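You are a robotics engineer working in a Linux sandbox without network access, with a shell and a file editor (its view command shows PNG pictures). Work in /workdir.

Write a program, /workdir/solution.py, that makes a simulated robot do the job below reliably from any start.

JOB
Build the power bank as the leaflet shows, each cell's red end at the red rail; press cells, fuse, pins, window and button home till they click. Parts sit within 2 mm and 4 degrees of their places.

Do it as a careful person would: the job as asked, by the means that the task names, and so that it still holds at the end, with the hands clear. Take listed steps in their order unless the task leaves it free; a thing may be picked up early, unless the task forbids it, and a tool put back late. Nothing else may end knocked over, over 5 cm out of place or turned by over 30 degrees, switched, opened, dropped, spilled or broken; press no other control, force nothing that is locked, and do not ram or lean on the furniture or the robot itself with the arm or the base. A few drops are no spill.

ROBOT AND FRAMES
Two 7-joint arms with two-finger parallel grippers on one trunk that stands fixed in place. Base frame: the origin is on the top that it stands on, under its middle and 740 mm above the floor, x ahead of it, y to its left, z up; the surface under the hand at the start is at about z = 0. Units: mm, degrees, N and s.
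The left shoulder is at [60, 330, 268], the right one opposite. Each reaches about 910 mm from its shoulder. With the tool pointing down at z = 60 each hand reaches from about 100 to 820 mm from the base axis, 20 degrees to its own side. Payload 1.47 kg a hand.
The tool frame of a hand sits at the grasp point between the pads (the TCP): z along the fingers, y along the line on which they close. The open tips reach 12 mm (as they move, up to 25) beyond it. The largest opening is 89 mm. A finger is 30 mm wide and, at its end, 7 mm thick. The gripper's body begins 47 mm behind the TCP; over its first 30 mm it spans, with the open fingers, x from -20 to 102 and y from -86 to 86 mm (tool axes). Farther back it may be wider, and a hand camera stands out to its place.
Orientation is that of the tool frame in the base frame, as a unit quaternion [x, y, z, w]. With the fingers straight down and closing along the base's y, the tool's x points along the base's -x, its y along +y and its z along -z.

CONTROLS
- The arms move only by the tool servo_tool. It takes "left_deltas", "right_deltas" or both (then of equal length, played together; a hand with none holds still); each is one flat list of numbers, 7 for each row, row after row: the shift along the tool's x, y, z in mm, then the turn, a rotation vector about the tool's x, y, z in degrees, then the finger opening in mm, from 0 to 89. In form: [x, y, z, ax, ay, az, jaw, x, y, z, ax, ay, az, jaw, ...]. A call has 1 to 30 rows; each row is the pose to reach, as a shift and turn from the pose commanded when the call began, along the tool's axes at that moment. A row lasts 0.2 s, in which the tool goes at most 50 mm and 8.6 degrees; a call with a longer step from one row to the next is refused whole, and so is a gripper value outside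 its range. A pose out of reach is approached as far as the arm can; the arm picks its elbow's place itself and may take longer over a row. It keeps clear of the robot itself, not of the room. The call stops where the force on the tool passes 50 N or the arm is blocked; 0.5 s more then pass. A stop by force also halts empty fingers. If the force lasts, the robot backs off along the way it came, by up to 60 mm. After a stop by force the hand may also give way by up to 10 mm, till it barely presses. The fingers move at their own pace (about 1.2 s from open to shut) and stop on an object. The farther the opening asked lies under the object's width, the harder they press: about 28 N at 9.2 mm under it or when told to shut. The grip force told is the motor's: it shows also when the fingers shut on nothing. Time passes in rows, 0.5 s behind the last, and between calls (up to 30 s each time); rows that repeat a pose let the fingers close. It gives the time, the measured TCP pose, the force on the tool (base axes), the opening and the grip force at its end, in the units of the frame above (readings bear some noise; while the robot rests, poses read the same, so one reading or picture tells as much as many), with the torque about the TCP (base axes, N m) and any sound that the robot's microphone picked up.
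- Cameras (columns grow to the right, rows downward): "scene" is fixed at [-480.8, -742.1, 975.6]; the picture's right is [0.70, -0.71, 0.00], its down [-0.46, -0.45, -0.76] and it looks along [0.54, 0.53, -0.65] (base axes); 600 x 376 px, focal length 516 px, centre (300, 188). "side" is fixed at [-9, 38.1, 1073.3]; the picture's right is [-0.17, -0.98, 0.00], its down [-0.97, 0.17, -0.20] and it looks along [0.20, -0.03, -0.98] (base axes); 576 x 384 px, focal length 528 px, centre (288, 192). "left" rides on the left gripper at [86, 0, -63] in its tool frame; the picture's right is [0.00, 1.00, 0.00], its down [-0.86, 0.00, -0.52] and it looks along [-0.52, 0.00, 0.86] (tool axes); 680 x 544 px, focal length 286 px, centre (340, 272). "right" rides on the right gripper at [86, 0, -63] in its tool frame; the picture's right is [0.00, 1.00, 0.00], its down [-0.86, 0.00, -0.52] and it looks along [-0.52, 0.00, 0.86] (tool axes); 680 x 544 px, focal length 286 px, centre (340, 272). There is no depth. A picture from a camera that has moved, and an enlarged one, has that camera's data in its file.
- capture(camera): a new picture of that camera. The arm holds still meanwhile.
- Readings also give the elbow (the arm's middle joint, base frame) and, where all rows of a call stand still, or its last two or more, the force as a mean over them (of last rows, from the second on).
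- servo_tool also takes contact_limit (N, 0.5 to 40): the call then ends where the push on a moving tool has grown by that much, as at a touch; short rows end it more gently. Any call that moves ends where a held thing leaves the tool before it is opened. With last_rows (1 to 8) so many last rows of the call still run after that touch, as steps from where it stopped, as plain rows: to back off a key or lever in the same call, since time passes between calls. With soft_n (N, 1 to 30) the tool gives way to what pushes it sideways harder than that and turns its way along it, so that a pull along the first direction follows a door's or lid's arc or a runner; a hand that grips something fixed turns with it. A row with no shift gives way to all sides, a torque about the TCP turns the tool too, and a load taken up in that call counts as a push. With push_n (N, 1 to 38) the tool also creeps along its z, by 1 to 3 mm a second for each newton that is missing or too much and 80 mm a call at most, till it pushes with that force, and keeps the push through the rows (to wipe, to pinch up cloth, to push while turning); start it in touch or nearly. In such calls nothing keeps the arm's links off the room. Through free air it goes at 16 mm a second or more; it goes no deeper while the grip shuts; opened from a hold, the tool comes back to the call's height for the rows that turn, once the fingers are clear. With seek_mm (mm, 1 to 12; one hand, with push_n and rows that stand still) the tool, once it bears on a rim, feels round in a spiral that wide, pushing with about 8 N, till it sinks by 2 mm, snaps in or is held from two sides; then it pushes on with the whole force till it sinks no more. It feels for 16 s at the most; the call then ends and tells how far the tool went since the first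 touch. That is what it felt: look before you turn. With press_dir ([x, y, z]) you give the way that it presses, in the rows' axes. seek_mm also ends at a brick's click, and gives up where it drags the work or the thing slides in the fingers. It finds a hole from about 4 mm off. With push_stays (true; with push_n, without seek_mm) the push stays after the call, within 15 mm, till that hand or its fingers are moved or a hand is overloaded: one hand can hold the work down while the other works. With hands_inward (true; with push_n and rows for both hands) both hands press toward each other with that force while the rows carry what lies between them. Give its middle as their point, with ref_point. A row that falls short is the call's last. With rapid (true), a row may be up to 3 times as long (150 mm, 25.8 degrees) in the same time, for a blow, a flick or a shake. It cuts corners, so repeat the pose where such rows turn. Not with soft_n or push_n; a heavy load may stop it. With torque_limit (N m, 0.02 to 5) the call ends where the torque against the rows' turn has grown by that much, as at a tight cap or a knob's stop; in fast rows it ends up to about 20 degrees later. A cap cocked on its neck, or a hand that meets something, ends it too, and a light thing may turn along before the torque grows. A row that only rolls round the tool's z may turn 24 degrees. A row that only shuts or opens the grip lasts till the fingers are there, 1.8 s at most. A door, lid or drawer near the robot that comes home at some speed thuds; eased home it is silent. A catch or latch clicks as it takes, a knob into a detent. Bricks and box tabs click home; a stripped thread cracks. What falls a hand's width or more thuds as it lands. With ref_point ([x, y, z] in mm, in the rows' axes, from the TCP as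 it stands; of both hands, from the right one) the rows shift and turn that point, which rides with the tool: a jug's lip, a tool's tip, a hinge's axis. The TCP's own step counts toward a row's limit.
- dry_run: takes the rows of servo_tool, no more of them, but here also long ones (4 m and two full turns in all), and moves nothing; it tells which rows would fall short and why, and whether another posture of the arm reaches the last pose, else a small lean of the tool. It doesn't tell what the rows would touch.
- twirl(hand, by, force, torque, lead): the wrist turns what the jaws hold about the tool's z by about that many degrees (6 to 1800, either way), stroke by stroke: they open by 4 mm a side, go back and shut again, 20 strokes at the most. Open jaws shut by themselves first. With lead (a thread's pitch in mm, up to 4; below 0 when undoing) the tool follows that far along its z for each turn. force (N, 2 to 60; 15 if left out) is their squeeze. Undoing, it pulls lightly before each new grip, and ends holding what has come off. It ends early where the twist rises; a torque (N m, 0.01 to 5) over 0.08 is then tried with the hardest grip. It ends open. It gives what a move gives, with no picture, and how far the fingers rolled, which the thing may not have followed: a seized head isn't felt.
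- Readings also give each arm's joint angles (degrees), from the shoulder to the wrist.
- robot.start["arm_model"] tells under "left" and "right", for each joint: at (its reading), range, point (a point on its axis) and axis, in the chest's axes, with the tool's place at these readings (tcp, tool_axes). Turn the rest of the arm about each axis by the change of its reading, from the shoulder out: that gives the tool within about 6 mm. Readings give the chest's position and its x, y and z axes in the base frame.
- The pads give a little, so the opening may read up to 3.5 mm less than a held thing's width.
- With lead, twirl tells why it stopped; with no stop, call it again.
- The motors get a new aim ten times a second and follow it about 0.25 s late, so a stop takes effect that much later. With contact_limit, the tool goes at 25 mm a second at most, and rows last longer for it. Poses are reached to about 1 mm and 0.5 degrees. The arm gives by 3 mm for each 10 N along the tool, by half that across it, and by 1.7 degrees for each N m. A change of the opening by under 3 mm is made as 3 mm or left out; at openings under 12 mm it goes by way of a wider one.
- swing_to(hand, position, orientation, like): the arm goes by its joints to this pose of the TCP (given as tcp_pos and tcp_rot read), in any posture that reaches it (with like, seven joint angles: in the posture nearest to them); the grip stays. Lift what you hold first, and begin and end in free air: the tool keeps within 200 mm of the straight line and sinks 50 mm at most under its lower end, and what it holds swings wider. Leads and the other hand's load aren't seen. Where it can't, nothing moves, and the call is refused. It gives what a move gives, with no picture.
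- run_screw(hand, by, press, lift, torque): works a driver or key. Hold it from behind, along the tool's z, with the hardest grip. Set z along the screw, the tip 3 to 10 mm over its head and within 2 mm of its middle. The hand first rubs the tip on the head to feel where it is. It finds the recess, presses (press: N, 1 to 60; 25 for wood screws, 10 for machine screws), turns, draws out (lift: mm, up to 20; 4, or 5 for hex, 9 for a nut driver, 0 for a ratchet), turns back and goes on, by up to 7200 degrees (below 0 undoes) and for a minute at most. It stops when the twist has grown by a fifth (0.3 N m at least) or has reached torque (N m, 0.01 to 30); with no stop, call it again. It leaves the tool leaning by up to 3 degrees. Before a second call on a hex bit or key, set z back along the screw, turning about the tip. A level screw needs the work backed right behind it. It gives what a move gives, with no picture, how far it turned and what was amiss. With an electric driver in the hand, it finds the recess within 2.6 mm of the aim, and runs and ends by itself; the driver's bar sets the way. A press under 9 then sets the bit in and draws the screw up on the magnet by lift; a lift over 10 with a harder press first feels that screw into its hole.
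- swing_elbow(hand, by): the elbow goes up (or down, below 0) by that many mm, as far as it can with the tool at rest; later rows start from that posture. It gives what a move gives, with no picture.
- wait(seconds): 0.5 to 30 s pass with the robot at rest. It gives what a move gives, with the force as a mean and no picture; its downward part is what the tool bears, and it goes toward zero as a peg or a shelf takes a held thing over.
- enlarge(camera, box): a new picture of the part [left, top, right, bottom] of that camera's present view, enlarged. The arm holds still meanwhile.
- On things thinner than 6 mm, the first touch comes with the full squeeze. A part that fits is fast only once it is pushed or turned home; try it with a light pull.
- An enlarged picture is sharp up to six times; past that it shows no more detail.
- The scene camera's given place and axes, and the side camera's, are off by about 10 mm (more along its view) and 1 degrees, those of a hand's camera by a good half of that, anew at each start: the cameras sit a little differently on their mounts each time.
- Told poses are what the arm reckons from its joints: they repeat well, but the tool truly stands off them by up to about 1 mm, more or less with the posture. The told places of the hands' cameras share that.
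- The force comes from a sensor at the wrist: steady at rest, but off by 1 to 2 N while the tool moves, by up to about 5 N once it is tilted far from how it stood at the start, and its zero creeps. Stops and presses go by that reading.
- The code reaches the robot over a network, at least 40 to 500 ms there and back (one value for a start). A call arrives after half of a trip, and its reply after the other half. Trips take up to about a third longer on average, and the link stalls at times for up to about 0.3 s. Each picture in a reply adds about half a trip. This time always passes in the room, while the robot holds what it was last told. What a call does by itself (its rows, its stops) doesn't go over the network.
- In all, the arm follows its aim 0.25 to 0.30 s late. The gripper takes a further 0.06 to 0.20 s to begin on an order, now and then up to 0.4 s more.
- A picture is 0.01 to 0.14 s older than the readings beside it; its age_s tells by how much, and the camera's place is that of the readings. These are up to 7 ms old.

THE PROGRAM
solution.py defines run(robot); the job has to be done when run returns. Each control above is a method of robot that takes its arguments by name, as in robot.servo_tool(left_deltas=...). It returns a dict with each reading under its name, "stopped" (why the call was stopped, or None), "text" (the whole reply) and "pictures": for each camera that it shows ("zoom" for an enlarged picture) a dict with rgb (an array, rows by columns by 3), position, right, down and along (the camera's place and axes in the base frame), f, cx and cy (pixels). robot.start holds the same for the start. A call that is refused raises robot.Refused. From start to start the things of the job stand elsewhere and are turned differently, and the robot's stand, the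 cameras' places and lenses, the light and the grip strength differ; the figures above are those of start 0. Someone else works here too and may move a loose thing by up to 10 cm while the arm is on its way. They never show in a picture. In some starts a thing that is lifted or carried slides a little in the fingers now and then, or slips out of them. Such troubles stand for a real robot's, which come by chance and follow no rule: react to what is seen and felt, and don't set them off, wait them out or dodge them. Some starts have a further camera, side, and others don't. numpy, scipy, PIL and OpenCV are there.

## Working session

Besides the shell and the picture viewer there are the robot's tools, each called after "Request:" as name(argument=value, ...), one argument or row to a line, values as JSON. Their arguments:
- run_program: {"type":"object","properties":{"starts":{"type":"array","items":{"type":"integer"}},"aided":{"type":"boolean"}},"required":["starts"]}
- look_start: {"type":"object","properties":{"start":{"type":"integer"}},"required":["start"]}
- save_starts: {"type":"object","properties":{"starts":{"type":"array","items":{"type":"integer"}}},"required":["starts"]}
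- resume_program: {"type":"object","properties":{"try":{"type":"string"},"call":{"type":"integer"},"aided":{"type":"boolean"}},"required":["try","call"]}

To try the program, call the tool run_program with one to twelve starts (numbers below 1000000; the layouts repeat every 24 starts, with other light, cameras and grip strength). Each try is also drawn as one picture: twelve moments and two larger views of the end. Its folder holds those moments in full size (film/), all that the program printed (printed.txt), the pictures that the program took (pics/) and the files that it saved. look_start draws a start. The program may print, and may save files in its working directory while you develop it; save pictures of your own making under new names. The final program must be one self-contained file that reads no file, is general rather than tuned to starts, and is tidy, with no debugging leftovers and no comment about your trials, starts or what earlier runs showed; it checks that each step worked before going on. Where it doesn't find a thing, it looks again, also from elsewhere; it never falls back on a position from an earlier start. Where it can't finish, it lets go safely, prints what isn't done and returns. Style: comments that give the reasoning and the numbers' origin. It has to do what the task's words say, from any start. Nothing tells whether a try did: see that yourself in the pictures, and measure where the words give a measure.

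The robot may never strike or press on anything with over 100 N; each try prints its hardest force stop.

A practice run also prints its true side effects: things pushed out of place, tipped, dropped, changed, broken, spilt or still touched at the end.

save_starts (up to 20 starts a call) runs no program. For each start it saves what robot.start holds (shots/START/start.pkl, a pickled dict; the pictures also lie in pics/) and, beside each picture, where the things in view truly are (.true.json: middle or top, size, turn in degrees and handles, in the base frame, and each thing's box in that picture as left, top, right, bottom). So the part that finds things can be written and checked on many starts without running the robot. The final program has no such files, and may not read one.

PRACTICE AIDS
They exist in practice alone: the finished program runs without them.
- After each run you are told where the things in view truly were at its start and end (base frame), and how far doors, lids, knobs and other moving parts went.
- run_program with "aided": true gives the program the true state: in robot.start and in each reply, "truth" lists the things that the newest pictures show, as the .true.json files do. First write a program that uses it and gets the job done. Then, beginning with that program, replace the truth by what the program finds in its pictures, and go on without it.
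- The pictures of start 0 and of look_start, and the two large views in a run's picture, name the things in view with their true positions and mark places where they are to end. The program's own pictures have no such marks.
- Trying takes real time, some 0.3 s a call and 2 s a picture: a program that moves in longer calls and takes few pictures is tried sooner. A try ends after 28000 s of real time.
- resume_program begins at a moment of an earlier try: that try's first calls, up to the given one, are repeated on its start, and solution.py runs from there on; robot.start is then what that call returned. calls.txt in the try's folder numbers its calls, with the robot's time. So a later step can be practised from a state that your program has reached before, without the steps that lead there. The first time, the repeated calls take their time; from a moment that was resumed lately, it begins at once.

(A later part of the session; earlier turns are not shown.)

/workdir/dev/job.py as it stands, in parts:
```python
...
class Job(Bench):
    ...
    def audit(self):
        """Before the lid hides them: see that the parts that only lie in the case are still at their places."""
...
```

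View /tmp/a.png

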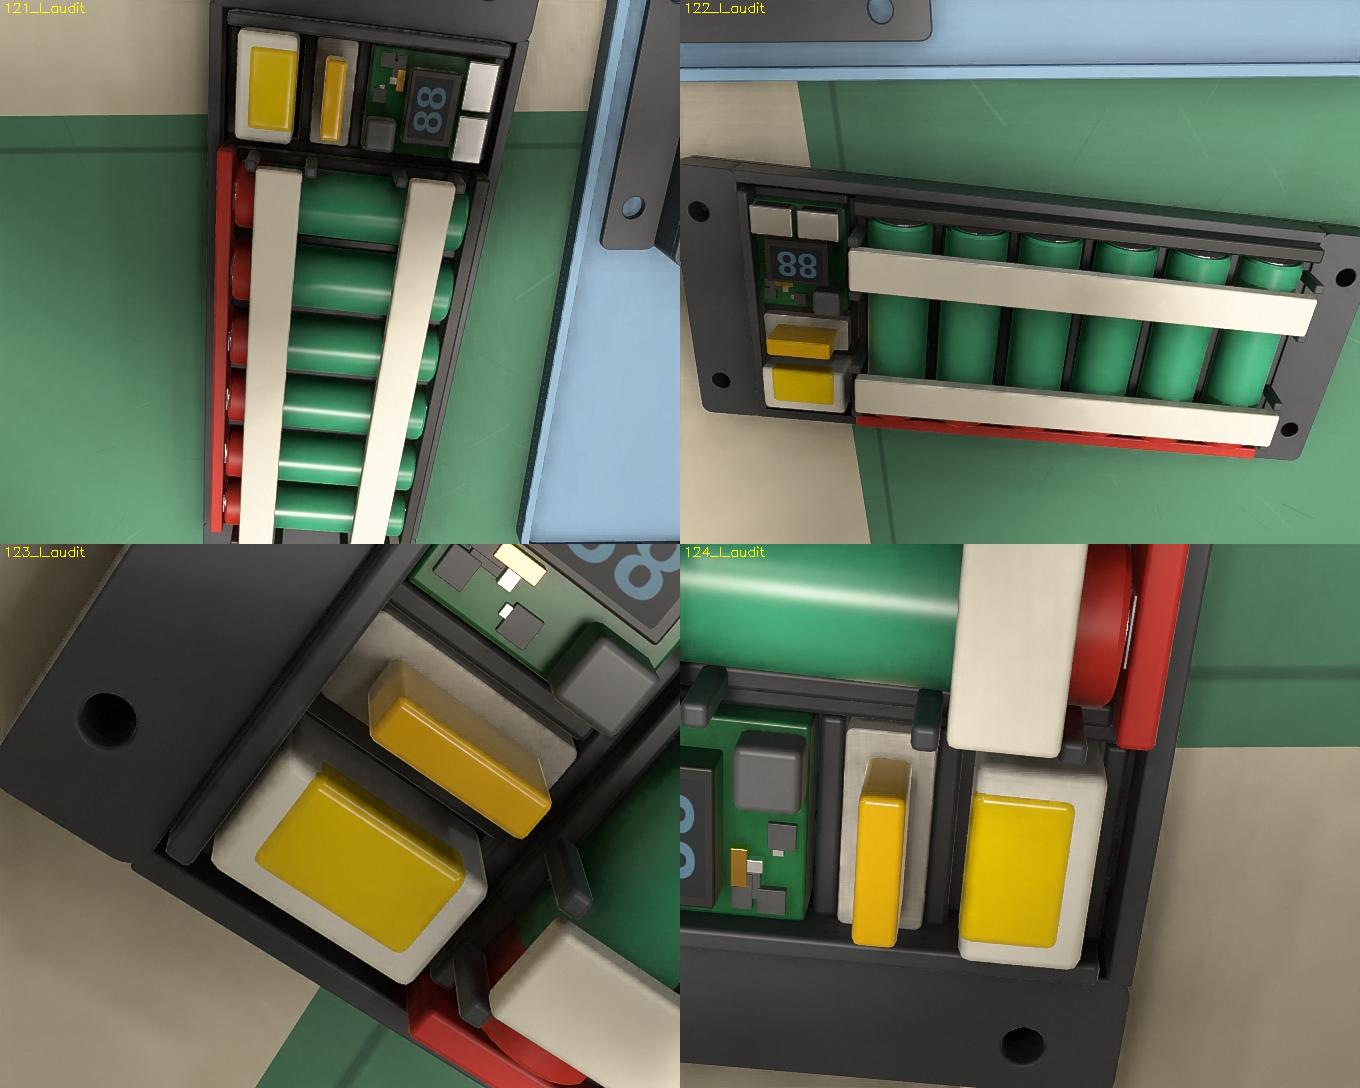

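```bash
cd /workdir; cat dev/shapes.py; cat dev/vis.py
```

```text
#IMPORTS
from arm import *
#END

# The things' shapes in mm, measured in close pictures. Each frame is the case's once the part is at its place: x towards
# the fuse holder, y towards the red rail, z up.
SIDES = (-1, 1)
BAYS = -72.05 + 22.2 * np.arange(6)
CORNERS = [(96.5 * a, 28.0 * b) for a in SIDES for b in SIDES]


def mark(x, y, z, colour, weight=1.0):
    """A patch or an opening in a level face."""
    return box(x, y, (z, z + 0.04), colour, weight=weight)


def hole(radius, at, z, colour='edge', weight=1.0):
    return rod(radius, (z, z + 0.04), colour, at=at, weight=weight)


CASE = ([box((-86, 86), (-41, 41), (0, 3)), box((-84.6, 51.5), (33.2, 37.6), (3, 18), 'red', bevel=0.5),
         box((-84.6, 51.5), (-37.6, -33.2), (3, 18), bevel=0.5), box((81.4, 84.6), (-36, 36), (3, 14), bevel=0.5),
         box((52, 54.2), (-35.5, 35.8), (3, 9)), box((55, 81), (2.7, 13.3), (3, 10.9)),
         box((55, 81), (2.7, 13.3), (10.9, 11), 'white', corner=1), mark((60.5, 75.5), (7.07, 8.93), 11, 'edge')]
        + [box((54.2, 81.4), y, (3, 9)) for y in ((-35.5, -33.5), (-0.2, 1.8), (13.9, 15.9), (33.8, 35.8))]
        + [box((86 * a, 104 * a), (-41, 41), (0, 12), 'grey', bevel=0.3, corner=3) for a in SIDES]
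        + [box((-86, 86), (38 * a, 41 * a), (0, 12), 'grey', bevel=0.3, weight=0.3) for a in SIDES]
        + [hole(2.87, at, 12, 'black') for at in CORNERS]
        + [box((x - 1.5, x + 1.5), (-33.2, 33.2), (3, 12), bevel=0.4) for x in np.r_[BAYS - 11.1, BAYS[-1] + 11.1]]
        + [box((x - 1.4, x + 1.4), (y - 1.4, y + 1.4), (12, 25)) for x in (-83.15, 50.05) for y in (-27.9, -12.1, 12.1, 27.9)]
        + [mark((x - a, x + a), (y - b, y + b), 3, 'white') for x in BAYS
           for y, a, b in ((21.85, 5.93, 1.33), (21.85, 1.33, 5.93), (-18.5, 3.28, 1.55))])
LID = ([box((-87.9, 87.9), (-41, 41), (0, 18), 'grey', bevel=0.5, corner=3),
        box((-47.6, 7.6), (-6.5, 6.5), (17, 27.3), 'edge', bevel=0.8, corner=1.5),
        mark((60, 75.9), (-25.75, -9.8), 18, 'edge', 2), hole(3.2, (67.9, 18.05), 18, weight=2)]
       + [box((84 * a, 104 * a), (-41, 41), (0, 3.5), 'grey', bevel=0.3, corner=3) for a in SIDES]
       + [hole(3.3, at, 3.5) for at in CORNERS])
BOARD = ([box((-13, 13), (-16, 16), (0, 8.9), 'pcb', bevel=0.3), box((-9, 9), (-8, 6), (8, 15), 'black', bevel=0.2),
          box((-12, -4), (8, 15.8), (8, 15.1), 'grey', bevel=0.7)]
         + [box((0.75 * a, 12.2 * a), (-15.9, -8.1), (8, 15), 'metal', bevel=0.15) for a in SIDES])
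TORCH = [box((-13, 13), (-8, 7), (0, 15), 'edge', bevel=0.9), box((-9.5, 9.5), (6, 8), (2, 14.8), 'edge', bevel=0.6, weight=0.5),
         box((-9, 9), (3, 7.8), (14.7, 15.05), 'yellow', weight=2)]
FUSE = ([box((-9.4, 9.4), (-2.6, 2.6), (0, 12.15), 'yellow', bevel=0.55)]
        + [box((2.1 * a, 7.1 * a), (-0.3, 0.3), (-6.35, 0.5), 'edge', weight=1.5) for a in SIDES])
CELL = [rod(9, (-32.2, 22.2), 'green', (0.7, 0)), rod(9, (22.2, 32.2), 'red', (0, 0.7), weight=1.5)]
PAD = [box((-67, 67), (-6, 6), (0, 4.9)), box((-66.8, 66.8), (-5.8, 5.8), (4.9, 5), 'white', longest=30)]    # its flanks lie in the shade
PIN = [rod(6.8, (0, 13.05), 'orange', (0, 1.3)), rod(2.5, (-12, 1), 'orange', (1, 0), weight=1.5)]
WINDOW = [box((-11.9, 11.9), (-11.9, 11.9), (0, 6.3), 'metal', bevel=0.7), mark((-8.9, 8.9), (-8.9, 8.9), 6.5, 'glass', 2),
          box((-7.6, 7.6), (-7.6, 7.6), (-3, 0.5))]
BUTTON = [rod(7.4, (0, 7.9), 'red', (0, 1)), rod(2.95, (-5, 1), 'red', (1.1, 0), weight=1.5), hole(6.4, (0, 0), 7.9, weight=0.5)]


def tray(a, b):
    """A tray with these half sides: its floor is 4 mm high, its rim 9."""
    return ([box((-a, a), (-b, b), (0, 4), corner=6)]
            + [box((s * (a - 3), s * a), (5 - b, b - 5), (0, 9), 'edge', weight=0.3) for s in SIDES]
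            + [box((5 - a, a - 5), (s * (b - 3), s * b), (0, 9), 'edge', weight=0.3) for s in SIDES])


def stand(x, y, a, b, top):
    """A white stand on a tray; only its top is bright enough to go by."""
    return [box((x - a, x + a), (y - b, y + b), (4, top - 0.1)), box((x - a, x + a), (y - b, y + b), (top - 0.1, top), 'white', corner=min(a, b) / 4)]


PARTS_TRAY = tray(115, 125) + sum([stand(-71.5, -45 + 45 * k, 10, 10, 16) for k in range(4)]
                                  + [stand(-71.5, -90, 13, 13, 9), stand(-19.5, -90, 12, 12, 9), stand(-19.5, -35, 12, 12, 12)]
                                  + [stand(55.5 + 22 * a, -89 + 36 * k + 9 * b, 4, 1.5, 9) for k in range(6) for a in SIDES for b in SIDES], [])
LID_TRAY = tray(113, 112) + sum([stand(x, 40 * a, 12, 3, 11) for x in (-75, -30) for a in SIDES], [])
ARM_FEET = [([rod(66, (0, 14)), rod(52, (0, 90))], shift(*foot)) for foot in FEET] + [([rod(60, (0, 90))], np.eye(4))]    # and the mast's
WALL = [([box((0, 600), (SIDE_WALL_Y - 16, 600), (0, 600))], np.eye(4))]           # with the margin that the arms keep


def slope(z, front, depth, colour=None):
    """A piece of the leaflet, which is 420 mm wide and leans back from its foot at x = 0."""
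    return Solid([(front + LEAFLET_LEAN * h + d, y, h) for h in z for d in (0, depth) for y in (-210, 210)], colour)


LEAFLET_FOOT = [slope((0, 60), 0, 1, 'white'), slope((50, 90), -2, 1)]           # the second hides the first one's upper edge
LEAFLET = [slope((0, 160), -3, 30)]                                  # its place is known to about 3 mm


def tongue(half, y, z, corner):
    """A black plate whose two corners at the far end are rounded."""
    rim = [(half - corner + corner * np.cos(a), z[1] - corner + corner * np.sin(a)) for a in np.linspace(0, np.pi / 2, 4)]
    return Solid(np.array([(s * x, v, w) for x, w in [*rim, (half, z[0])] for s in SIDES for v in y]), 'black')


@functools.lru_cache(None)
def fingers(gap):
    """The fingers at this opening, in the tool frame: pad, plate, rib and the linkage behind them."""
    tip, half = tip_reach(gap), gap / 2 + 0.15
    return [solid for a in SIDES for solid in (
        tongue(14.7, (a * half, a * (half + 3)), (tip - 37.5, tip - 1.2), 2.9),
        tongue(16, (a * (half + 2), a * (half + 6.9)), (tip - 39.8, tip), 3.8),
        tongue(7.8, (a * (half + 6), a * (half + 13.9)), (tip - 45, tip - 7.9), 5.5),
        box((-17, 19), (a * (half + 2), a * (half + 24)), (tip - 75, tip - 37)))]
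#IMPORTS
from kin import *
#END
from scipy.spatial import ConvexHull


class Solid:
    """A convex piece of a thing, with its colour. Only pieces with a colour lend their outline to a fit. An edge
    counts by its length, up to longest mm."""

    def __init__(self, points, colour=None, weight=1.0, longest=np.inf):
        hull = ConvexHull(points)
        self.points, self.colour, self.weight, self.longest = hull.points[hull.vertices], colour, weight, longest
        _, first, face = np.unique(np.round(hull.equations, 4) + 0.0, axis=0, return_index=True, return_inverse=True)
        self.planes, face = hull.equations[first], face.ravel()
        edges = [(*np.delete(hull.simplices[i], k), face[i], face[j]) for i, around in enumerate(hull.neighbors)
                 for k, j in enumerate(around) if face[i] < face[j]]
        edges = np.array(edges)
        self.ends, self.sides = hull.points[edges[:, :2]], edges[:, 2:]
        self.low, self.high = self.points.min(axis=0), self.points.max(axis=0)
        self.middle = (self.low + self.high) / 2
        self.radius = np.linalg.norm(self.points - self.middle, axis=1).max()

    def outline(self, eye, spacing):
        """Points on the outline as seen from the eye, and the edges' directions there."""
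        facing = self.planes[:, :3] @ eye + self.planes[:, 3] > 0
        ends = self.ends[facing[self.sides[:, 0]] != facing[self.sides[:, 1]]]
        way = ends[:, 1] - ends[:, 0]
        if not len(way):
            return np.empty((2, 0, 3))
        length = np.linalg.norm(way, axis=1)
        n, share = int(np.clip(length.sum() / spacing, 12, 160)), np.minimum(length, self.longest)
        reach = np.cumsum(share)
        at = (np.arange(n) + 0.5) * reach[-1] / n
        k = np.searchsorted(reach, at)
        return ends[k, 1] - way[k] * ((reach[k] - at) / share[k])[:, None], unit(way[k])

    def placed(self, T, weight=1.0):
        return Solid(apply(T, self.points), self.colour, self.weight * weight, self.longest)

    def entry(self, eye, rays):
        """How far along each ray (in its lengths) it enters this piece; inf where it passes by."""
        rate = rays @ self.planes[:, :3].T
        at = -(self.planes[:, :3] @ eye + self.planes[:, 3]) / np.where(np.abs(rate) < 1e-9, 1e-9, rate)
        enter, leave = np.where(rate < -1e-9, at, 0).max(axis=1), np.where(rate >= -1e-9, at, np.inf).min(axis=1)
        return np.where(enter < leave, enter, np.inf)


def gaps(points, things, most):
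    """For sets of points (sets, points, 3): how near each set comes to each piece of these (solids, pose) that any
    comes nearer than most. Below 0 is inside."""
    found = [np.full(len(points), float(most))]
    low, high = points.min(axis=0), points.max(axis=0)
    centres, spread = (low + high) / 2, np.linalg.norm(high - low, axis=1, keepdims=True) / 2
    for solids, T in things:
        local = apply(inv(T), centres)[:, None]
        outside = np.maximum(np.maximum([s.low for s in solids] - local, local - [s.high for s in solids]), 0)
        near = np.linalg.norm(outside, axis=2) < spread + 1.5 * most
        for k in np.nonzero(near.any(axis=0))[0]:
            planes = (solids[k].planes @ inv(T)).astype(np.float32)
            these = points[:, near[:, k]].astype(np.float32).reshape(-1, 3)
            gap = (planes[:, :3] @ these.T + planes[:, 3:]).max(axis=0).reshape(len(points), -1).min(axis=1)
            found.append(np.minimum(gap, most))
    return np.array(found)


def box(x, y, z, colour=None, bevel=0.0, corner=0.0, weight=1.0, longest=np.inf):
    """A box between these bounds; bevel cuts all its edges, corner rounds the upright ones."""
    middle, half = np.mean([x, y, z], axis=1), np.abs(np.diff([x, y, z])[:, 0]) / 2
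    signs = np.array([(a, b, c) for a in (-1, 1) for b in (-1, 1) for c in (-1, 1)])
    if corner:
        cuts = [(corner - (corner - b) * np.cos(a), corner - (corner - b) * np.sin(a), bevel - b)
                for a in np.linspace(0, np.pi / 2, 4) for b in {0.0, bevel}]
    else:
        cuts = bevel * (1 - np.eye(3))
    return Solid(np.vstack([middle + signs * (half - cut) for cut in cuts]), colour, weight, longest)


def rod(radius, z, colour=None, bevels=(0, 0), at=(0, 0), weight=1.0):
    """An upright cylinder, with these bevels at its foot and its top."""
    a = np.arange(24) * np.pi / 12
    ring = np.column_stack([np.cos(a), np.sin(a)]) * 1.004          # the polygon's mean radius is then the circle's
    levels = {(radius - bevels[0], z[0]), (radius, z[0] + bevels[0]), (radius, z[1] - bevels[1]), (radius - bevels[1], z[1])}
    return Solid(np.vstack([np.column_stack([at + r * ring, np.full(24, h)]) for r, h in levels]), colour, weight)


def band(value, low, high, soft):
    return np.clip(np.minimum(value - low, high - value) / soft + 0.5, 0, 1)


# Hue (degrees), saturation and brightness of each colour; the bounds lie midway between the things' own colours.
COLOURS = {'red': ((-20, 13), (0.5, 2), (0.1, 2)), 'orange': ((14, 32), (0.52, 2), (0.12, 2)),
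           'yellow': ((34, 64), (0.5, 2), (0.2, 2)), 'green': ((138, 175), (0.46, 2), (0.12, 2)),
           'pcb': ((95, 165), (0.33, 2), (0.06, 0.5)), 'blue': ((188, 228), (0.16, 2), (0.22, 2)),
           'white': ((-99, 400), (-1, 0.27), (0.36, 2)), 'grey': ((-99, 400), (-1, 0.22), (-1, 0.52)),
           'black': ((-99, 400), (-1, 2), (-1, 0.24)), 'metal': ((-99, 400), (-1, 0.25), (0.25, 2)),
           'glass': ((-99, 400), (-1, 2), (-1, 0.31))}


class Picture:
    """A picture with the true pose of its camera (x right, y down, z along the view) and what hides things in it."""

    def __init__(self, shot, camera, screens=()):
        self.rgb = shot['rgb']
        self.f, self.centre = shot['f'], np.array([shot['cx'], shot['cy']]) - 0.5     # pixel (0, 0) has its middle at 0.5
        self.T, self.screens = camera, list(screens)
        self.size = np.array(self.rgb.shape[1::-1])
        # the square root evens out the edges in the shade and those in the light; whole numbers save memory
        self.smooth = cv2.GaussianBlur((np.sqrt(np.arange(256) / 255 + 0.01) * 65000).astype(np.uint16)[self.rgb], (0, 0), 0.7)
        self.maps = {}

    def like(self, colour):
        """How like that colour each pixel is, from 0 to 255."""
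        if colour not in self.maps:
            planes = cv2.split(cv2.cvtColor(cv2.GaussianBlur(self.rgb, (0, 0), 0.6), cv2.COLOR_RGB2HSV_FULL))
            level = np.arange(256) / 256
            scales = ((level * 360 + 30) % 360 - 30, level, level)
            like = np.full(self.rgb.shape[:2], 255, np.uint8) if colour != 'white' else 255 - self.like('blue')    # trays in the glare
            for plane, scale, bounds, soft in zip(planes, scales, COLOURS[colour], (5, 0.1, 0.1)):
                like = cv2.multiply(like, cv2.LUT(plane, (255 * band(scale, *bounds, soft)).astype(np.uint8)), scale=1 / 255)
            self.maps[colour] = like
        return self.maps[colour]

    @property
    def eye(self):
        return self.T[:3, 3]

    def project(self, points):
        c = apply(inv(self.T), points)
        return self.centre + self.f * c[..., :2] / np.maximum(c[..., 2:], 1.0)

    def rays(self, pixels):
        d = (np.asarray(pixels, float) - self.centre) / self.f
        return np.concatenate([d, np.ones(d.shape[:-1] + (1,))], axis=-1) @ self.T[:3, :3].T

    def on_level(self, pixels, z):
        d = self.rays(pixels)
        return self.eye + d * ((z - self.eye[2]) / np.minimum(d[..., 2], -1e-6))[..., None]

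    def inside(self, pixels, margin=0.0):
        return np.all((pixels >= margin) & (pixels <= self.size - 1 - margin), axis=-1)

    def scale(self, point):
        """Pixels for a mm at this point."""
        return self.f / max(apply(inv(self.T), point)[2], 1.0)


def sample(image, pixels):
    """The image's values at these pixels, from 0 to 1."""
    values = cv2.remap(image, pixels.astype(np.float32), None, cv2.INTER_LINEAR, borderMode=cv2.BORDER_REPLICATE)
    return values * np.float32(1 / np.iinfo(image.dtype).max)


def depth_to(things, eye, rays):
    """How far along each ray the nearest of these (solids, pose) lies."""
    t, ways = np.full(len(rays), np.inf), unit(rays)
    for solids, T in things:
        local_eye, local = apply(inv(T), eye), rays @ T[:3, :3]
        offsets = apply(T, [s.middle for s in solids]) - eye
        misses = (offsets ** 2).sum(axis=1)[:, None] - (offsets @ ways.T) ** 2
        near = misses < np.array([[s.radius ** 2] for s in solids])
        for k in np.nonzero(near.any(axis=1))[0]:
            t[near[k]] = np.minimum(t[near[k]], solids[k].entry(local_eye, local[near[k]]))
    return t


def visible_outline(pic, solids, T, spacing, screens=()):
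    """The outline points of a thing at pose T that the picture can show: their places, pixels, outward normals, pieces."""
    eye = apply(inv(T), pic.eye)
    found = [(*s.outline(eye, spacing), k) for k, s in enumerate(solids) if s.colour]
    points, along = (np.vstack([f[i] for f in found]) for i in (0, 1))
    piece = np.concatenate([np.full(len(f[0]), f[2]) for f in found])
    outward = unit(np.cross(along, points - eye))
    outward *= np.sign(np.einsum('ij,ij->i', outward, points - np.array([s.middle for s in solids])[piece]))[:, None]
    world = apply(T, points)
    pixels = pic.project(world)
    normals = pic.project(apply(T, points + 0.1 * along)) - pixels
    normals = unit(normals[:, ::-1] * (1, -1))
    normals *= np.sign(np.einsum('ij,ij->i', normals, pic.project(apply(T, points + 0.1 * outward)) - pixels))[:, None]
    seen = pic.inside(pixels, 3)
    # a ray that passes just outside the outline must get that far; other things must leave room to both sides
    rays = apply(T, points + 0.15 * outward)[seen] - pic.eye
    reach = 1 - 0.6 / np.linalg.norm(rays, axis=1)
    clear = depth_to([(solids, T)], pic.eye, rays) > reach
    others = [*pic.screens, *screens]
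    if others:
        rays = np.vstack([apply(T, points + side * outward)[seen] for side in (-0.7, 0.7)]) - pic.eye
        clear &= (depth_to(others, pic.eye, rays) > 1 - 1.5 / np.linalg.norm(rays, axis=1)).reshape(2, -1).all(axis=0)
    seen[seen] = clear
    return world[seen], pixels[seen], normals[seen], piece[seen]


def find_edges(pic, pixels, normals, reach, inner=None):
    """The best edge along each normal within reach pixels: its offset and its strength.
    inner(pixels) tells how like the piece's own colour the picture is there."""
    n = int(np.ceil(reach)) + 3
    t = np.arange(-n, n + 1.0)
    line = pixels[:, None] + t[None, :, None] * normals[:, None]
    sideways = normals[:, None, ::-1] * (1, -1)
    profile = sum(sample(pic.smooth, line + k * sideways) for k in (-1.2, 0, 1.2)) / 3
    step = np.zeros(line.shape[:2])
    step[:, 1:-1] = np.linalg.norm(profile[:, 2:] - profile[:, :-2], axis=2)
    merit = np.minimum(step, 0.12) + 0.15 * step
    if inner is not None:
        like = np.pad(inner(line), ((0, 0), (4, 4)), mode='edge')
        before = sum(like[:, k:k + len(t)] for k in (0, 1, 2)) / 3
        after = sum(like[:, k:k + len(t)] for k in (6, 7, 8)) / 3
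        merit = merit * (0.1 + before) * (1.3 - after)
    merit *= np.exp(-0.5 * (t / reach) ** 2)
    merit[:, 1:-1] *= (step[:, 1:-1] >= step[:, 2:]) & (step[:, 1:-1] >= step[:, :-2])
    best = np.argmax(merit[:, 2:-2], axis=1) + 2
    rows = np.arange(len(best))
    a, b, c = (step[rows, best + k] for k in (-1, 0, 1))
    offset = t[best] + np.clip(0.5 * (a - c) / np.minimum(a - 2 * b + c, -1e-6), -0.5, 0.5)
    return offset, np.where(merit[rows, best] > 0, b, 0.0)


def moved(T, change):
    """The pose T shifted by change[:3] and turned about its own origin by the rotation vector change[3:], in base axes."""
    return pose(Rotation.from_rotvec(change[3:]).as_matrix() @ T[:3, :3], T[:3, 3] + change[:3])


def edge_rows(pic, world, normals, origin):
    """How each outline point moves along its normal, in pixels, as the thing shifts and turns about the origin."""
    c = apply(inv(pic.T), world)
    g = np.column_stack([normals, -np.einsum('ij,ij->i', normals, c[:, :2]) / c[:, 2]]) * pic.f / c[:, 2:]
    g = g @ pic.T[:3, :3].T
    return np.hstack([g, np.cross(world - origin, g)])


def edge_terms(pic, solids, T, reach, screens=()):
    """Edges near the thing's outline (reach in mm): their rows and offsets in mm, their weights and their pieces."""
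    scale = pic.scale(T[:3, 3])
    world, pixels, normals, piece = visible_outline(pic, solids, T, max(0.7, 2.5 / scale), screens)
    offset, strength = np.zeros((2, len(piece)))
    colours = np.array([s.colour or '' for s in solids])[piece]
    for colour in set(colours):
        these = colours == colour
        inner = (lambda line: sample(pic.like(colour), line)) if colour in COLOURS else None
        offset[these], strength[these] = find_edges(pic, pixels[these], normals[these], max(reach * scale, 1.5), inner)
    weight = np.array([s.weight for s in solids])[piece] * np.clip((strength - 0.015) / 0.06, 0, 1)
    return edge_rows(pic, world, normals, T[:3, 3]) / scale, offset / scale, weight, piece


def stiffness(shifts, turns, axes=np.eye(3)):
    """The information in knowing a pose to within these mm and degrees, along these axes."""
    A = np.kron(np.eye(2), axes[:3, :3])
    return A @ np.diag(1 / np.r_[np.broadcast_to(shifts, 3), np.radians(np.broadcast_to(turns, 3))] ** 2) @ A.T


def offset_of(T, start):
    return np.r_[T[:3, 3] - start[:3, 3], Rotation.from_matrix(T[:3, :3] @ start[:3, :3].T).as_rotvec()]


VIEW_ERROR = stiffness(0.3, 0.05)                                   # how well the arm knows where its camera is


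def solve_edges(terms, prior, drift, slack, tolerance):
    """One robust step for the unknowns and for each view's own error. terms: for each view its rows for the unknowns,
    its rows for its own error, offsets and weights. drift: how far the unknowns are from their prior's middle."""
    step, own = np.zeros(len(prior)), np.zeros_like(slack)
    for width in (2 * tolerance, tolerance, tolerance):
        H, g, kept = prior.copy(), -prior @ drift, []
        for (A, B, offset, weight), before, now in zip(terms, slack, own):
            w = weight / (1 + ((offset - A @ step - B @ now) / width) ** 2) ** 2 / 0.5 ** 2     # 0.5 mm: neighbours err alike
            Aw, Bw = A.T * w, B.T * w
            spread = np.linalg.inv(Bw @ B + VIEW_ERROR)
            pull, link = Bw @ offset - VIEW_ERROR @ before, Aw @ B
            H += Aw @ A - link @ spread @ link.T
            g += Aw @ offset - link @ spread @ pull
            kept.append((spread, pull, link))
        step = np.linalg.solve(H, g)
        own = np.array([spread @ (pull - link.T @ step) for spread, pull, link in kept])
    return step, own


def fit(solids, T, pics, prior, reaches=(3, 2, 1.2, 0.8, 0.8), screens=(), middle=None):
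    """The pose near T at which the thing's outline lies on edges in all the pictures, as the arm reckons it from where it
    took the last one, and the share of the outline that does."""
    middle = T if middle is None else middle
    slack = np.zeros((len(pics), 6))
    for reach in reaches:
        found = [edge_terms(pic, solids, moved(T, d), reach, screens) for pic, d in zip(pics, slack)]
        step, own = solve_edges([(A, A, offset, w) for A, offset, w, _ in found], prior, offset_of(T, middle), slack, reach / 2)
        T, slack = moved(T, step), slack + own
    hits, count = 0.0, 1e-9
    for pic, (A, offset, w, piece), d in zip(pics, found, own):
        hits += np.sum(w * (np.abs(offset - A @ (step + d)) < 0.25 + 0.6 / pic.scale(T[:3, 3])))
        count += sum(solids[k].weight for k in piece)
    return moved(T, slack[-1]), hits / count


def lattice(radius, step, heights=(0,)):
    """Shifts on a level grid, at each of these heights."""
    line = np.arange(-int(radius / step), int(radius / step) + 1) * step
    return np.array([(x, y, z) for x in line for y in line for z in heights], float)


def agreement(pics, solids, T, shifts=np.zeros((1, 3)), blur=1.0, screens=()):
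    """For each shift of the thing, how well its outline agrees with the pictures, from 0 to 1: blur mm inside it
    there should be the piece's colour, and as far outside something else."""
    total, count = np.zeros(len(shifts)), 10.0
    spacing = max(1.5 * blur, sum(s.radius for s in solids if s.colour) / 60)
    for pic in pics:
        world, _, normals, piece = visible_outline(pic, solids, T, spacing, screens)
        colours = np.array([s.colour or '' for s in solids])[piece]
        weight = np.array([s.weight for s in solids])[piece]
        for colour in sorted(set(colours)):
            these = colours == colour
            c = (apply(inv(pic.T), world[these])[:, None] + shifts @ pic.T[:3, :3]).astype(np.float32)
            at = c[..., :2] * (np.float32(pic.f) / c[..., 2:]) + pic.centre.astype(np.float32)
            side = (normals[these, None] * max(blur * pic.scale(T[:3, 3]), 2.2)).astype(np.float32)
            value = np.clip((np.linalg.norm(sample(pic.smooth, at - side) - sample(pic.smooth, at + side), axis=2) - 0.02) / 0.08, 0, 1)
            if colour in COLOURS:
                value *= (0.2 + 0.8 * sample(pic.like(colour), at - side)) * (1 - 0.4 * sample(pic.like(colour), at + side))
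            if colour == 'glass':                                   # any shadow is as dark, but has no bright frame
                value *= 0.2 + 0.8 * sample(pic.like('metal'), at + side)
            total += weight[these] @ (value * pic.inside(at))
        count += weight.sum()
    return total / count


def match(solids, poses, pics, shifts, blur=1.0, screens=()):
    """Each of the poses with the shift that suits it best, as (agreement, pose), the best first."""
    found = []
    for T in poses:
        scores = agreement(pics, solids, T, shifts, blur, screens)
        found.append((scores.max(), shift(*shifts[scores.argmax()]) @ T))
    return sorted(found, key=lambda f: -f[0])


def uncovered(pic, things, margin=2.5):
    """1 where the picture shows none of these things and none of its own screens, else 0."""
    mask = np.ones(pic.rgb.shape[:2], np.uint8)
    for solids, T in (*things, *pic.screens):
        for solid in solids:
            points = apply(T, solid.points)
            if apply(inv(pic.T), points)[:, 2].min() > 5:
                hull = cv2.convexHull(np.clip(pic.project(points), -1e4, 1e4).round().astype(np.int32))
                cv2.fillConvexPoly(mask, hull, 0)
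                cv2.polylines(mask, [hull], True, 0, int(2 * margin * pic.f / pic.eye[2]) + 1)
    return mask


TABLE_X, TABLE_Y = np.arange(20, 480, dtype=np.float32), np.arange(-480, 500, dtype=np.float32)    # where parts may be


def from_above(pic, image, z):
    """The image as a map of the table at height z, a pixel for each mm; 0 where it shows nothing."""
    lens = np.array([[pic.f, 0, pic.centre[0]], [0, pic.f, pic.centre[1]], [0, 0, 1]])
    H = lens @ pic.T[:3, :3].T @ np.column_stack([EX, EY, (TABLE_X[0], TABLE_Y[0], z) - pic.eye])
    ahead = H[2, 0] * (TABLE_X - TABLE_X[0]) + H[2, 1] * (TABLE_Y - TABLE_Y[0])[:, None] + H[2, 2] > 0
    return ahead * cv2.warpPerspective(image, H, (len(TABLE_X), len(TABLE_Y)), flags=cv2.INTER_LINEAR | cv2.WARP_INVERSE_MAP)


def patches(pics, colour, z, known=(), thin=1):
    """The patches of a colour that the known things don't explain, as if they lay at height z: each one's middle,
    length and direction in degrees. What is thinner than thin mm is left out. The pictures are taken together, as the
    fingers hide a part of each, and then one by one, as glare bleaches colours in some."""
    votes, found = [], []
    for pic in pics:
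        x, y, height = pic.eye.astype(np.float32)
        steep = 1 / (1 + ((TABLE_X - x) ** 2 + (TABLE_Y[:, None] - y) ** 2) / height ** 2) ** 3
        like = from_above(pic, pic.like(colour) * uncovered(pic, known), z)
        votes.append(steep * from_above(pic, uncovered(pic, ()), z) * (like - np.float32(115)))
    for vote in (sum(votes), *votes):
        mask = cv2.morphologyEx((vote > 0).astype(np.uint8), cv2.MORPH_OPEN, cv2.getStructuringElement(cv2.MORPH_ELLIPSE, (thin, thin)))
        for contour in cv2.findContours(mask, cv2.RETR_LIST, cv2.CHAIN_APPROX_SIMPLE)[0]:
            if cv2.contourArea(contour, True) < 0:                  # an outer border, not that of a hole
                (x, y), size, angle = cv2.minAreaRect(contour)
                found.append((np.array([TABLE_X[0] + x, TABLE_Y[0] + y, z], float), max(size) + 1, angle + 90 * (size[1] > size[0])))
    return found
```

```bash
cd /workdir; ls runs/043_start66 | grep -E "torch.png" | head -16; python3 - <<'E'
import cv2,glob,numpy as np
fs=sorted(glob.glob('runs/043_start66/p0[34]*torch.png'))[:14]+[sorted(glob.glob(f'runs/043_start{s}/p*audit.png'))[0] for s in (44,45)]
w=340;h=272;W=np.zeros((4*h,4*w,3),np.uint8)
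for k,f in enumerate(fs):
    im=cv2.resize(cv2.imread(f),(w,h),interpolation=cv2.INTER_AREA); cv2.putText(im,f[9:-4],(3,12),0,.45,(0,255,255),1); W[k//4*h:k//4*h+h,k%4*w:k%4*w+w]=im
cv2.imwrite('/tmp/a.png',W)
E
```

```text
p033_l_look_torch.png
p034_l_look_torch.png
p035_r_pick_torch.png
p036_l_look_torch.png
p037_l_look_torch.png
p038_r_pick_torch.png
p039_r_give_torch.png
p040_l_give_torch.png
p041_l_give_torch.png
p042_l_set_torch.png
p043_l_set_torch.png
p044_l_ver_torch.png
p045_l_ver_torch.png
p046_l_ver_torch.png
p129_l_look_torch.png
p130_l_look_torch.png
```

View /tmp/a.png

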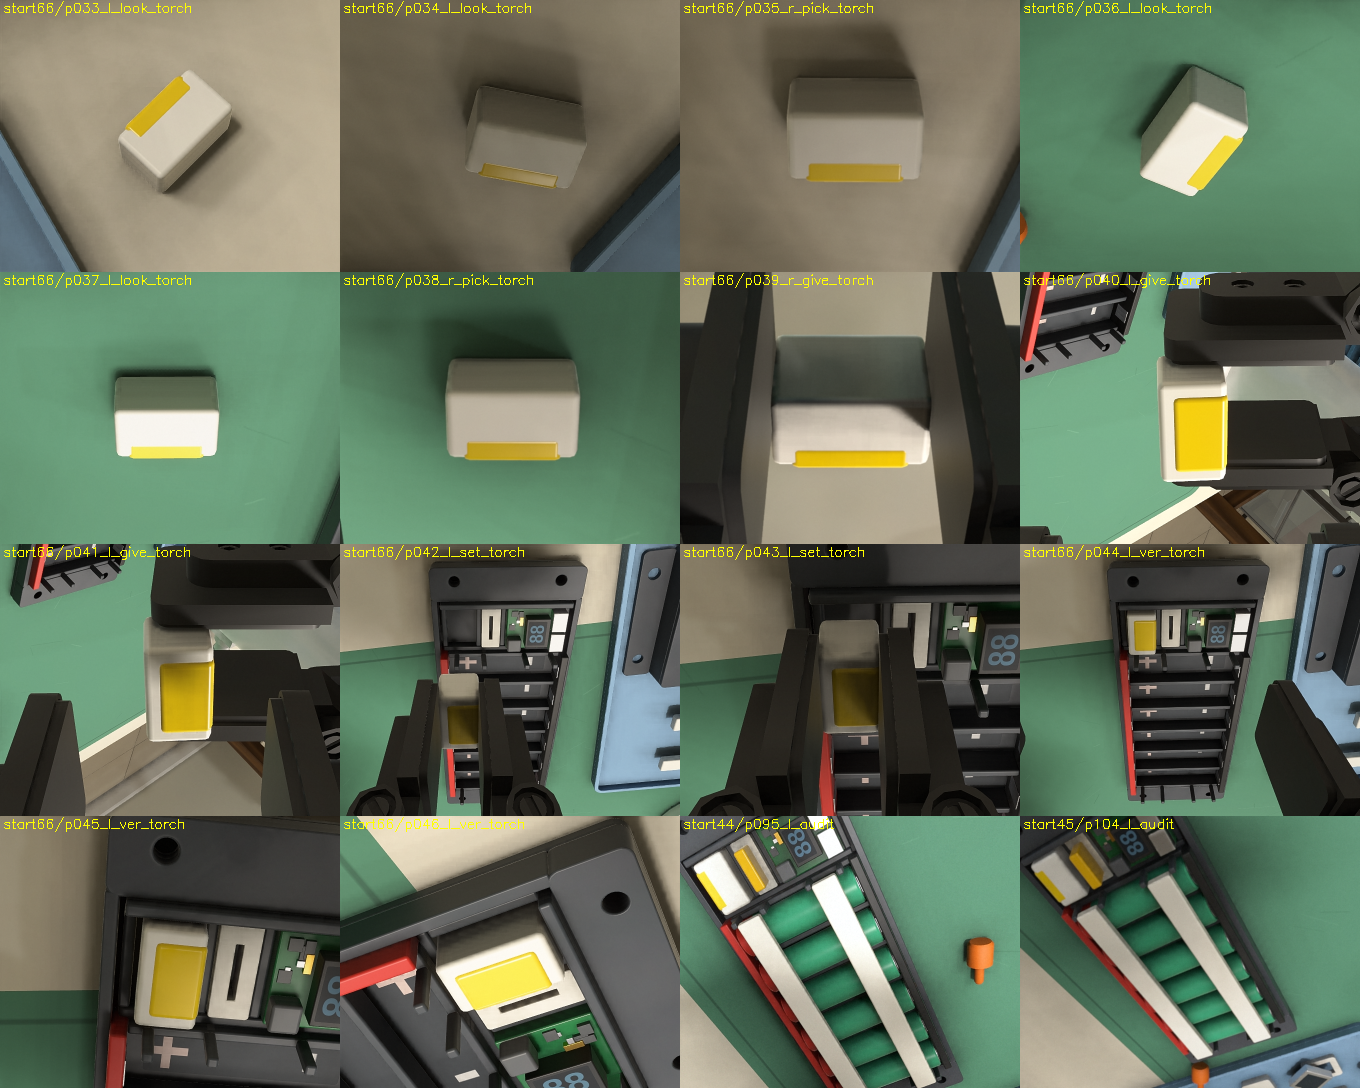

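```bash
cd /workdir; cat dev/dv.py dev/meas.py dev/tf.py; cat dev/eye.py
```

```text
import sys,glob,pickle
sys.path.insert(0,'/workdir/dev')
from shapes import *
np.set_printoptions(precision=2,suppress=True,linewidth=200)
def load(f): return pickle.load(open(f,'rb'))
MOUNT=pose(np.column_stack([EY,turn(EY,-31.14)@-EX,turn(EY,-31.14)@EZ]),(86.2,0,-62.7))
def told(p): return pose(Rotation.from_matrix(np.array([p['right'],p['down'],p['along']]).T).as_matrix(),p['position'])
def tool(p):
    T=told(p)@inv(MOUNT); T[:3,3]=p['T'][:3,3]; return T
def overlay(pic,things,scale=1,col=(255,0,255),spacing=0.7):
    im=cv2.resize(pic.rgb,None,fx=scale,fy=scale,interpolation=cv2.INTER_CUBIC) if scale!=1 else pic.rgb.copy()
    for i,(solids,T) in enumerate(things):
        w,px,n,k=visible_outline(pic,solids,T,spacing,[t for j,t in enumerate(things) if j!=i])
        for u in (px+0.5)*scale-0.5:
            im[int(round(u[1])),int(round(u[0]))]=col
    return im
def show(ims,cols=3,f='/tmp/a.png'):
    h=max(i.shape[0] for i in ims); w=max(i.shape[1] for i in ims)
    rows=-(-len(ims)//cols); W=np.zeros((rows*h,cols*w,3),np.uint8)
    for k,i in enumerate(ims): W[k//cols*h:k//cols*h+i.shape[0],k%cols*w:k%cols*w+i.shape[1]]=i
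    cv2.imwrite(f,W[...,::-1])
def rect(pic,T,z,xr,yr,s=3,grid=20):
    x,y=np.meshgrid(np.arange(xr[0],xr[1],1/s),np.arange(yr[1],yr[0],-1/s))
    im=(255*sample(pic.rgb,pic.project(apply(T,np.dstack([x,y,0*x+z]))))).astype(np.uint8)
    for g in range(int(np.ceil(xr[0]/grid))*grid,int(xr[1]),grid):
        u=int((g-xr[0])*s); im[::4,u]=(255,255,0); cv2.putText(im,str(g),(u+2,12),0,.4,(255,0,255),1)
    for g in range(int(np.ceil(yr[0]/grid))*grid+grid,int(yr[1]),grid):
        v=int((yr[1]-g)*s); im[v,::4]=(255,255,0); cv2.putText(im,str(g),(2,v-2),0,.4,(255,0,255),1)
    return im
def lp(f,mount=None):
    f=f[:-4]; d=load(f+'.pkl'); d['rgb']=cv2.imread(f+'.png')[...,::-1].copy(); d['T']=d['tool']
    pic=Picture(d,d['tool']@(d['mount'] if mount is None else mount),[(fingers(round(d['gap'],1)),d['tool']),(fingers(round(d['ogap'],1)),d['oT'])]); pic.tool=d['tool']; pic.d=d; pic.name=f.split('/')[-1]; return pic

import json
def truth(n):
    seen={}
    for f in glob.glob(f'/workdir/shots/{n%24}/pics/*.true.json'):
        for t in json.load(open(f))['things']: seen[(t['name'],tuple(t['centre']))]=t
    return list(seen.values())
def mosaic(pics,z=5,xr=(90,450),yr=(-440,470),s=1.5):
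    y,x=np.meshgrid(np.arange(yr[1],yr[0],-1/s),np.arange(xr[1],xr[0],-1/s)); P=np.dstack([x,y,0*x+z]); best=np.zeros(x.shape); im=np.zeros(x.shape+(3,),np.uint8)
    for p in pics:
        px=p.project(P); w=p.inside(px)*sample(uncovered(p,()),px)*unit(p.eye-P)[...,2]; m=w>best; im[m]=255*sample(p.rgb,px)[m]; best=np.maximum(best,w)
    return im

def crop(p,P,r=22,n=150,things=()):
    u=p.project(np.array(P,float)); h=r*p.scale(P); g=np.linspace(-h,h,n); px=np.dstack(np.meshgrid(u[0]+g,u[1]+g)); im=(255*sample(p.rgb,px)).astype(np.uint8)
    for so,T in things:
        for v in (visible_outline(p,so,T,0.8)[1]-u+h)*(n-1)/(2*h):
            if 0<=v[0]<n-1 and 0<=v[1]<n-1: im[int(round(v[1])),int(round(v[0]))]=(255,0,255)
    return im
from dv import *
def hit(pic,solids,T,reach,alts,screens=()):
    A,off,w,piece=edge_terms(pic,solids,T,reach,screens)
    g=A[:,:3]@T[:3,:3]; J=np.zeros((len(w),len(alts)))
    for i,alt in enumerate(alts):
        for k in set(piece):
            if alt[k].points.shape!=solids[k].points.shape or np.abs(alt[k].points.sum(0)-solids[k].points.sum(0)).max()+abs((alt[k].points**2).sum()-(solids[k].points**2).sum())>1e-6:
                m=piece==k; J[m,i]=((g[m]@alt[k].points.T).max(1)-(g[m]@solids[k].points.T).max(1))/0.05
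    return A,J,off,w
def cam_link(Tc,origin):
    R=Tc[:3,:3]; d=origin-Tc[:3,3]
    return -np.block([[R,np.cross(R.T,d).T],[np.zeros((3,3)),R]])
class Var:
    def __init__(s,T,prior): s.T=s.T0=T; s.prior=prior
class View:
    def __init__(s,make,obj,mount,shots,rigid=False,screens=()):
        s.make,s.obj,s.mount,s.shots,s.rigid,s.screens=make,obj,mount,shots,rigid,screens; s.pics=[Picture(p,np.eye(4)) for p in shots]; s.slack=np.zeros(6)
    def pose(s): return tool(s.shots[0]) if s.obj is None else moved(s.obj.T,s.slack)
    def draw(s,P,i=0,scale=1): return overlay(s.pics[i],[(s.make(P),s.pose())],scale,spacing=0.4)
def measure(P,names,views,reaches=(3,2,1.5,1,.8,.6,.6,.5),sd=1.5,verbose=True):
    P=dict(P); P0=dict(P); n=len(names); V=[]
    for v in views:
        for x in (v.obj,v.mount):
            if x is not None and not any(x is y for y in V): V.append(x)
    at={id(x):n+6*i for i,x in enumerate(V)}; N=n+6*len(V)
    for reach in reaches:
        cache={}; terms=[]; prior=np.zeros((N,N)); drift=np.zeros(N)
        prior[:n,:n]=np.eye(n)/sd**2; drift[:n]=[P[k]-P0[k] for k in names]
        for x in V: o=at[id(x)]; prior[o:o+6,o:o+6]=x.prior; drift[o:o+6]=offset_of(x.T,x.T0) if not getattr(x,'cam',0) else offset_of(inv(x.T0)@x.T,np.eye(4))
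        for v in views:
            if v.make not in cache:
                class Spy(dict):
                    used=set()
                    def __getitem__(s,k): s.used.add(k); return dict.__getitem__(s,k)
                sp=Spy(P); solids=v.make(sp); cache[v.make]=solids,[v.make({**P,k:P[k]+0.05}) if k in sp.used else solids for k in names]
            solids,alts=cache[v.make]; rows=[]; T=v.pose()
            for p,pic in zip(v.shots,v.pics):
                pic.T=(T if v.obj is None else tool(p))@v.mount.T; A,J,off,w=hit(pic,solids,T,reach,alts,v.screens)
                F=np.zeros((len(w),N)); F[:,:n]=J
                if v.obj is not None: o=at[id(v.obj)]; F[:,o:o+6]=A
                o=at[id(v.mount)]; F[:,o:o+6]=A@cam_link(pic.T,T[:3,3]); rows.append((F,A*(v.obj is not None),off,w))
            terms.append([np.concatenate(x) for x in zip(*rows)])
        step,own=solve_edges(terms,prior,drift,np.array([v.slack for v in views]),reach/2)
        for i,k in enumerate(names): P[k]+=step[i]
        for x in V:
            d=step[at[id(x)]:][:6]; x.T=x.T@moved(np.eye(4),d) if getattr(x,'cam',0) else moved(x.T,d)
        for v,d in zip(views,own): v.slack=v.slack+d
    if verbose:
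        print({k:round(float(P[k]),2) for k in names})
        for x in V:
            if getattr(x,'cam',0):
                if x.prior[0,0]<100: print(' mount',(x.T-MOUNT)[:3,3],Rotation.from_matrix(MOUNT[:3,:3].T@x.T[:3,:3]).as_rotvec(degrees=True))
            else: print(' T',x.T[:3,3],Rotation.from_matrix(x.T[:3,:3]).as_euler('ZYX',degrees=True),'slack',np.std([v.slack[:3] for v in views if v.obj is x],axis=0))
    return P
def Mount(T=MOUNT,free=True):
    m=Var(T,stiffness(10,2) if free else stiffness(1e-3,1e-4)); m.cam=1; return m
from dv import *
import find
from find import *
import time
NAMES={'case':'power bank case','lid':'power bank lid','pad':'cell pad','cell':'round cell','pin':'corner pin','torch':'torch module','fuse':'flat fuse','board':'socket board'}
def one(run,n):
    pics=[lp(f) for f in sorted(glob.glob(f'/workdir/runs/{run}_start{n}/p*sur.png'))][:4]
    B=Bench.__new__(Bench); B.things=all_things(); B.doubts=[]; B.leaflet=load(f'/workdir/dev/found/leaf{n}.pkl'); B.case,*B.trays=B.things[:3]; tr=truth(n); t0=time.time(); out=f'{n}: '; L=[]
    find.print=lambda *a: L.append(a)
    B.search(pics,B.things)
    for name in dict.fromkeys(t.name for t in B.things):
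        group=[t for t in B.things if t.name==name]; got=[t for t in group if t.T is not None]
        err=[min([np.linalg.norm(t.place-x['centre']) for x in tr if x['name']==NAMES.get(name)] or [0]) for t in got]
        if name=='pin': err=sorted(err)[:3]
        sc=[l[2] for l in L if l[:2]==('found',name)]; no=[l[2] for l in L if l[:2]==('  not',name) and all(np.linalg.norm(l[3]-t.T[:3,3])>25 for t in got)]
        out+=f"{name[:3]} {100*min(sc or [0]):.0f}"+(f"/{100*max(no):.0f}" if no else '')+(f" e{max(err):.0f}" if got and max(err)>3 else '')+(' MISSING' if len(got)<len(group) else '')+'; '
    print(out,round(time.time()-t0),flush=True)
    pickle.dump([(t.name,t.T) for t in B.things],open(f'/workdir/dev/found/{n}.pkl','wb'))
if __name__=='__main__':
    from multiprocessing import Pool
    def f(a): one(*a.split(':')[:1],int(a.split(':')[1]))
    cv2.setNumThreads(1)
    with Pool(2) as p: p.map(f,sys.argv[1:],1)
#IMPORTS
from shapes import *
#END

BEFORE_WALL = {'left': (459, 369, 272), 'right': (305, -572, 329)}
ON_TABLE = stiffness((10, 10, 0.3), (0.02, 0.02, 10))


def told_camera(shot):
    axes = np.array([shot['right'], shot['down'], shot['along']]).T
    return pose(Rotation.from_matrix(axes).as_matrix(), shot['position'])


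class Hand(Arm):
    """An arm with its camera."""

    def __init__(self, rig, name):
        super().__init__(rig, name)
        self.lens = rig.robot.start['pictures'][name]
        self.told_mount = self.mount = inv(self.T) @ told_camera(self.lens)
        self.finger_pictures = []

    def develop(self, shot):
        # the camera's axes are told with more digits than the tool's quaternion
        tool = pose((told_camera(shot) @ inv(self.told_mount))[:3, :3], self.T[:3, 3])
        screens = [(fingers(round(hand.gap, 1)), T) for hand, T in ((self, tool), (self.other, self.other.T))]
        pic = Picture(shot, tool @ self.mount, screens)
        pic.tool = tool
        keep(self, shot, pic)  #DEV
        return pic

    def enlarged(self, box):
        return self.rig.call('enlarge', camera=self.name, box=[int(round(v)) for v in box])['pictures']['zoom']

    def picture(self, points=None):
        """A picture of the whole view, or enlarged (up to six times) to just hold these points."""
        if points is None:
            return self.develop(self.rig.call('capture', camera=self.name)['pictures'][self.name])
        size = np.array(self.lens['rgb'].shape[1::-1])
        c = apply(inv(self.T @ self.mount), points)
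        pixels = np.clip((self.lens['cx'], self.lens['cy']) + self.lens['f'] * c[:, :2] / np.maximum(c[:, 2:], 1), 0, size)
        low, high = pixels.min(axis=0), pixels.max(axis=0)
        half = size / 2 * np.clip(((high - low) / size).max(), 1 / 6, 1)
        middle = np.clip((low + high) / 2, half, size - half)
        return self.develop(self.enlarged([*(middle - half), *(middle + half)]))

    def panorama(self):
        """The whole view at twice the detail, from four enlarged quarters."""
        h, w = self.lens['rgb'].shape[:2]
        tiles = [[self.enlarged([u, v, u + w / 2, v + h / 2]) for u in (0, w / 2)] for v in (0, h / 2)]
        return self.develop({**tiles[0][0], 'rgb': np.vstack([np.hstack([tile['rgb'] for tile in row]) for row in tiles])})

    def facing(self, point, far, yaw, tilt, above=0.2):
        """The tool pose from which the camera sees the point from that far, above the fingers in its picture."""
        axes = down(yaw, tilt)
        return pose(axes, np.asarray(point, float) - axes @ apply(self.mount, far * unit((0, -above, 1))))

    def go_to_any(self, poses):
        """Go to the one of these poses that is easiest to reach."""
        self.other.park()
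        self.rise()
        self.open_wide()
        _, run, _ = self.postures([[T] for T in poses], tries=8, floor=CLUTTER_TOP)
        self.travel_any([[poses[k]] for k in dict.fromkeys(run)][:3])

    def find_fingers(self):
        """Place the camera by the two finger tips, seen against the bare wall ahead."""
        self.other.park()
        self.travel([pose(down(0, -38), BEFORE_WALL[self.name])])
        for jaw in (89, 20):
            self.set_jaw(jaw)
            solids = fingers(round(self.gap, 1))
            if jaw == 89:
                pic = self.picture()
                pic.screens = []
                cube = np.array([(x, y, z) for x, y, _ in lattice(14, 2) for z in range(-14, 15, 2)]) @ pic.tool[:3, :3].T
                T = match(solids, [pic.tool], [pic], cube, blur=1.5)[0][1]
                self.mount = inv(T) @ pic.T
            tips = [s.points for s in solids[1::4]]
            for points in tips if jaw == 89 else [np.vstack(tips)]:
                pic = self.picture(apply(self.T, np.vstack([points + d for d in (-6, 6)])))
                pic.screens, pic.solids = [], solids
                self.finger_pictures.append(pic)
        self.calibrate()

    def calibrate(self, case=None, pics=()):
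        """Fit the camera's place on the hand to the finger pictures and, with the case's pose, to pictures of the case."""
        case = first = np.eye(4) if case is None else case
        prior = np.zeros((12, 12))
        prior[:6, :6], prior[6:, 6:] = stiffness(8, 0.7), ON_TABLE                # the cameras sit off by about that much
        views = self.finger_pictures + list(pics)
        slack = np.zeros((len(views), 6))
        for reach in (3, 2, 1.5, 1, 0.7, 0.7):
            terms = []
            for pic, own in zip(views, slack):
                pic.T = pic.tool @ self.mount
                on_case = pic in pics
                T = moved(case, own) if on_case else pic.tool
                A, offset, weight, _ = edge_terms(pic, CASE if on_case else pic.solids, T, reach)
                R = pic.T[:3, :3]
                by_mount = -A @ np.block([[R, np.cross(R.T, T[:3, 3] - pic.eye).T], [np.zeros((3, 3)), R]])
                terms.append((np.hstack([by_mount, A * on_case]), A * on_case, offset, weight))
            drift = np.r_[offset_of(inv(self.told_mount) @ self.mount, np.eye(4)), offset_of(case, first)]
            step, own = solve_edges(terms, prior, drift, slack, reach / 2)
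            self.mount, case, slack = self.mount @ moved(np.eye(4), step[:6]), moved(case, step[6:]), slack + own
        for pic in views:
            pic.T = pic.tool @ self.mount
        print(self.name, 'mount', (self.mount - self.told_mount)[:3, 3], np.degrees(drift[3:6]), 'slack', slack[:, :3].std(0))  #DEV
        return case
```

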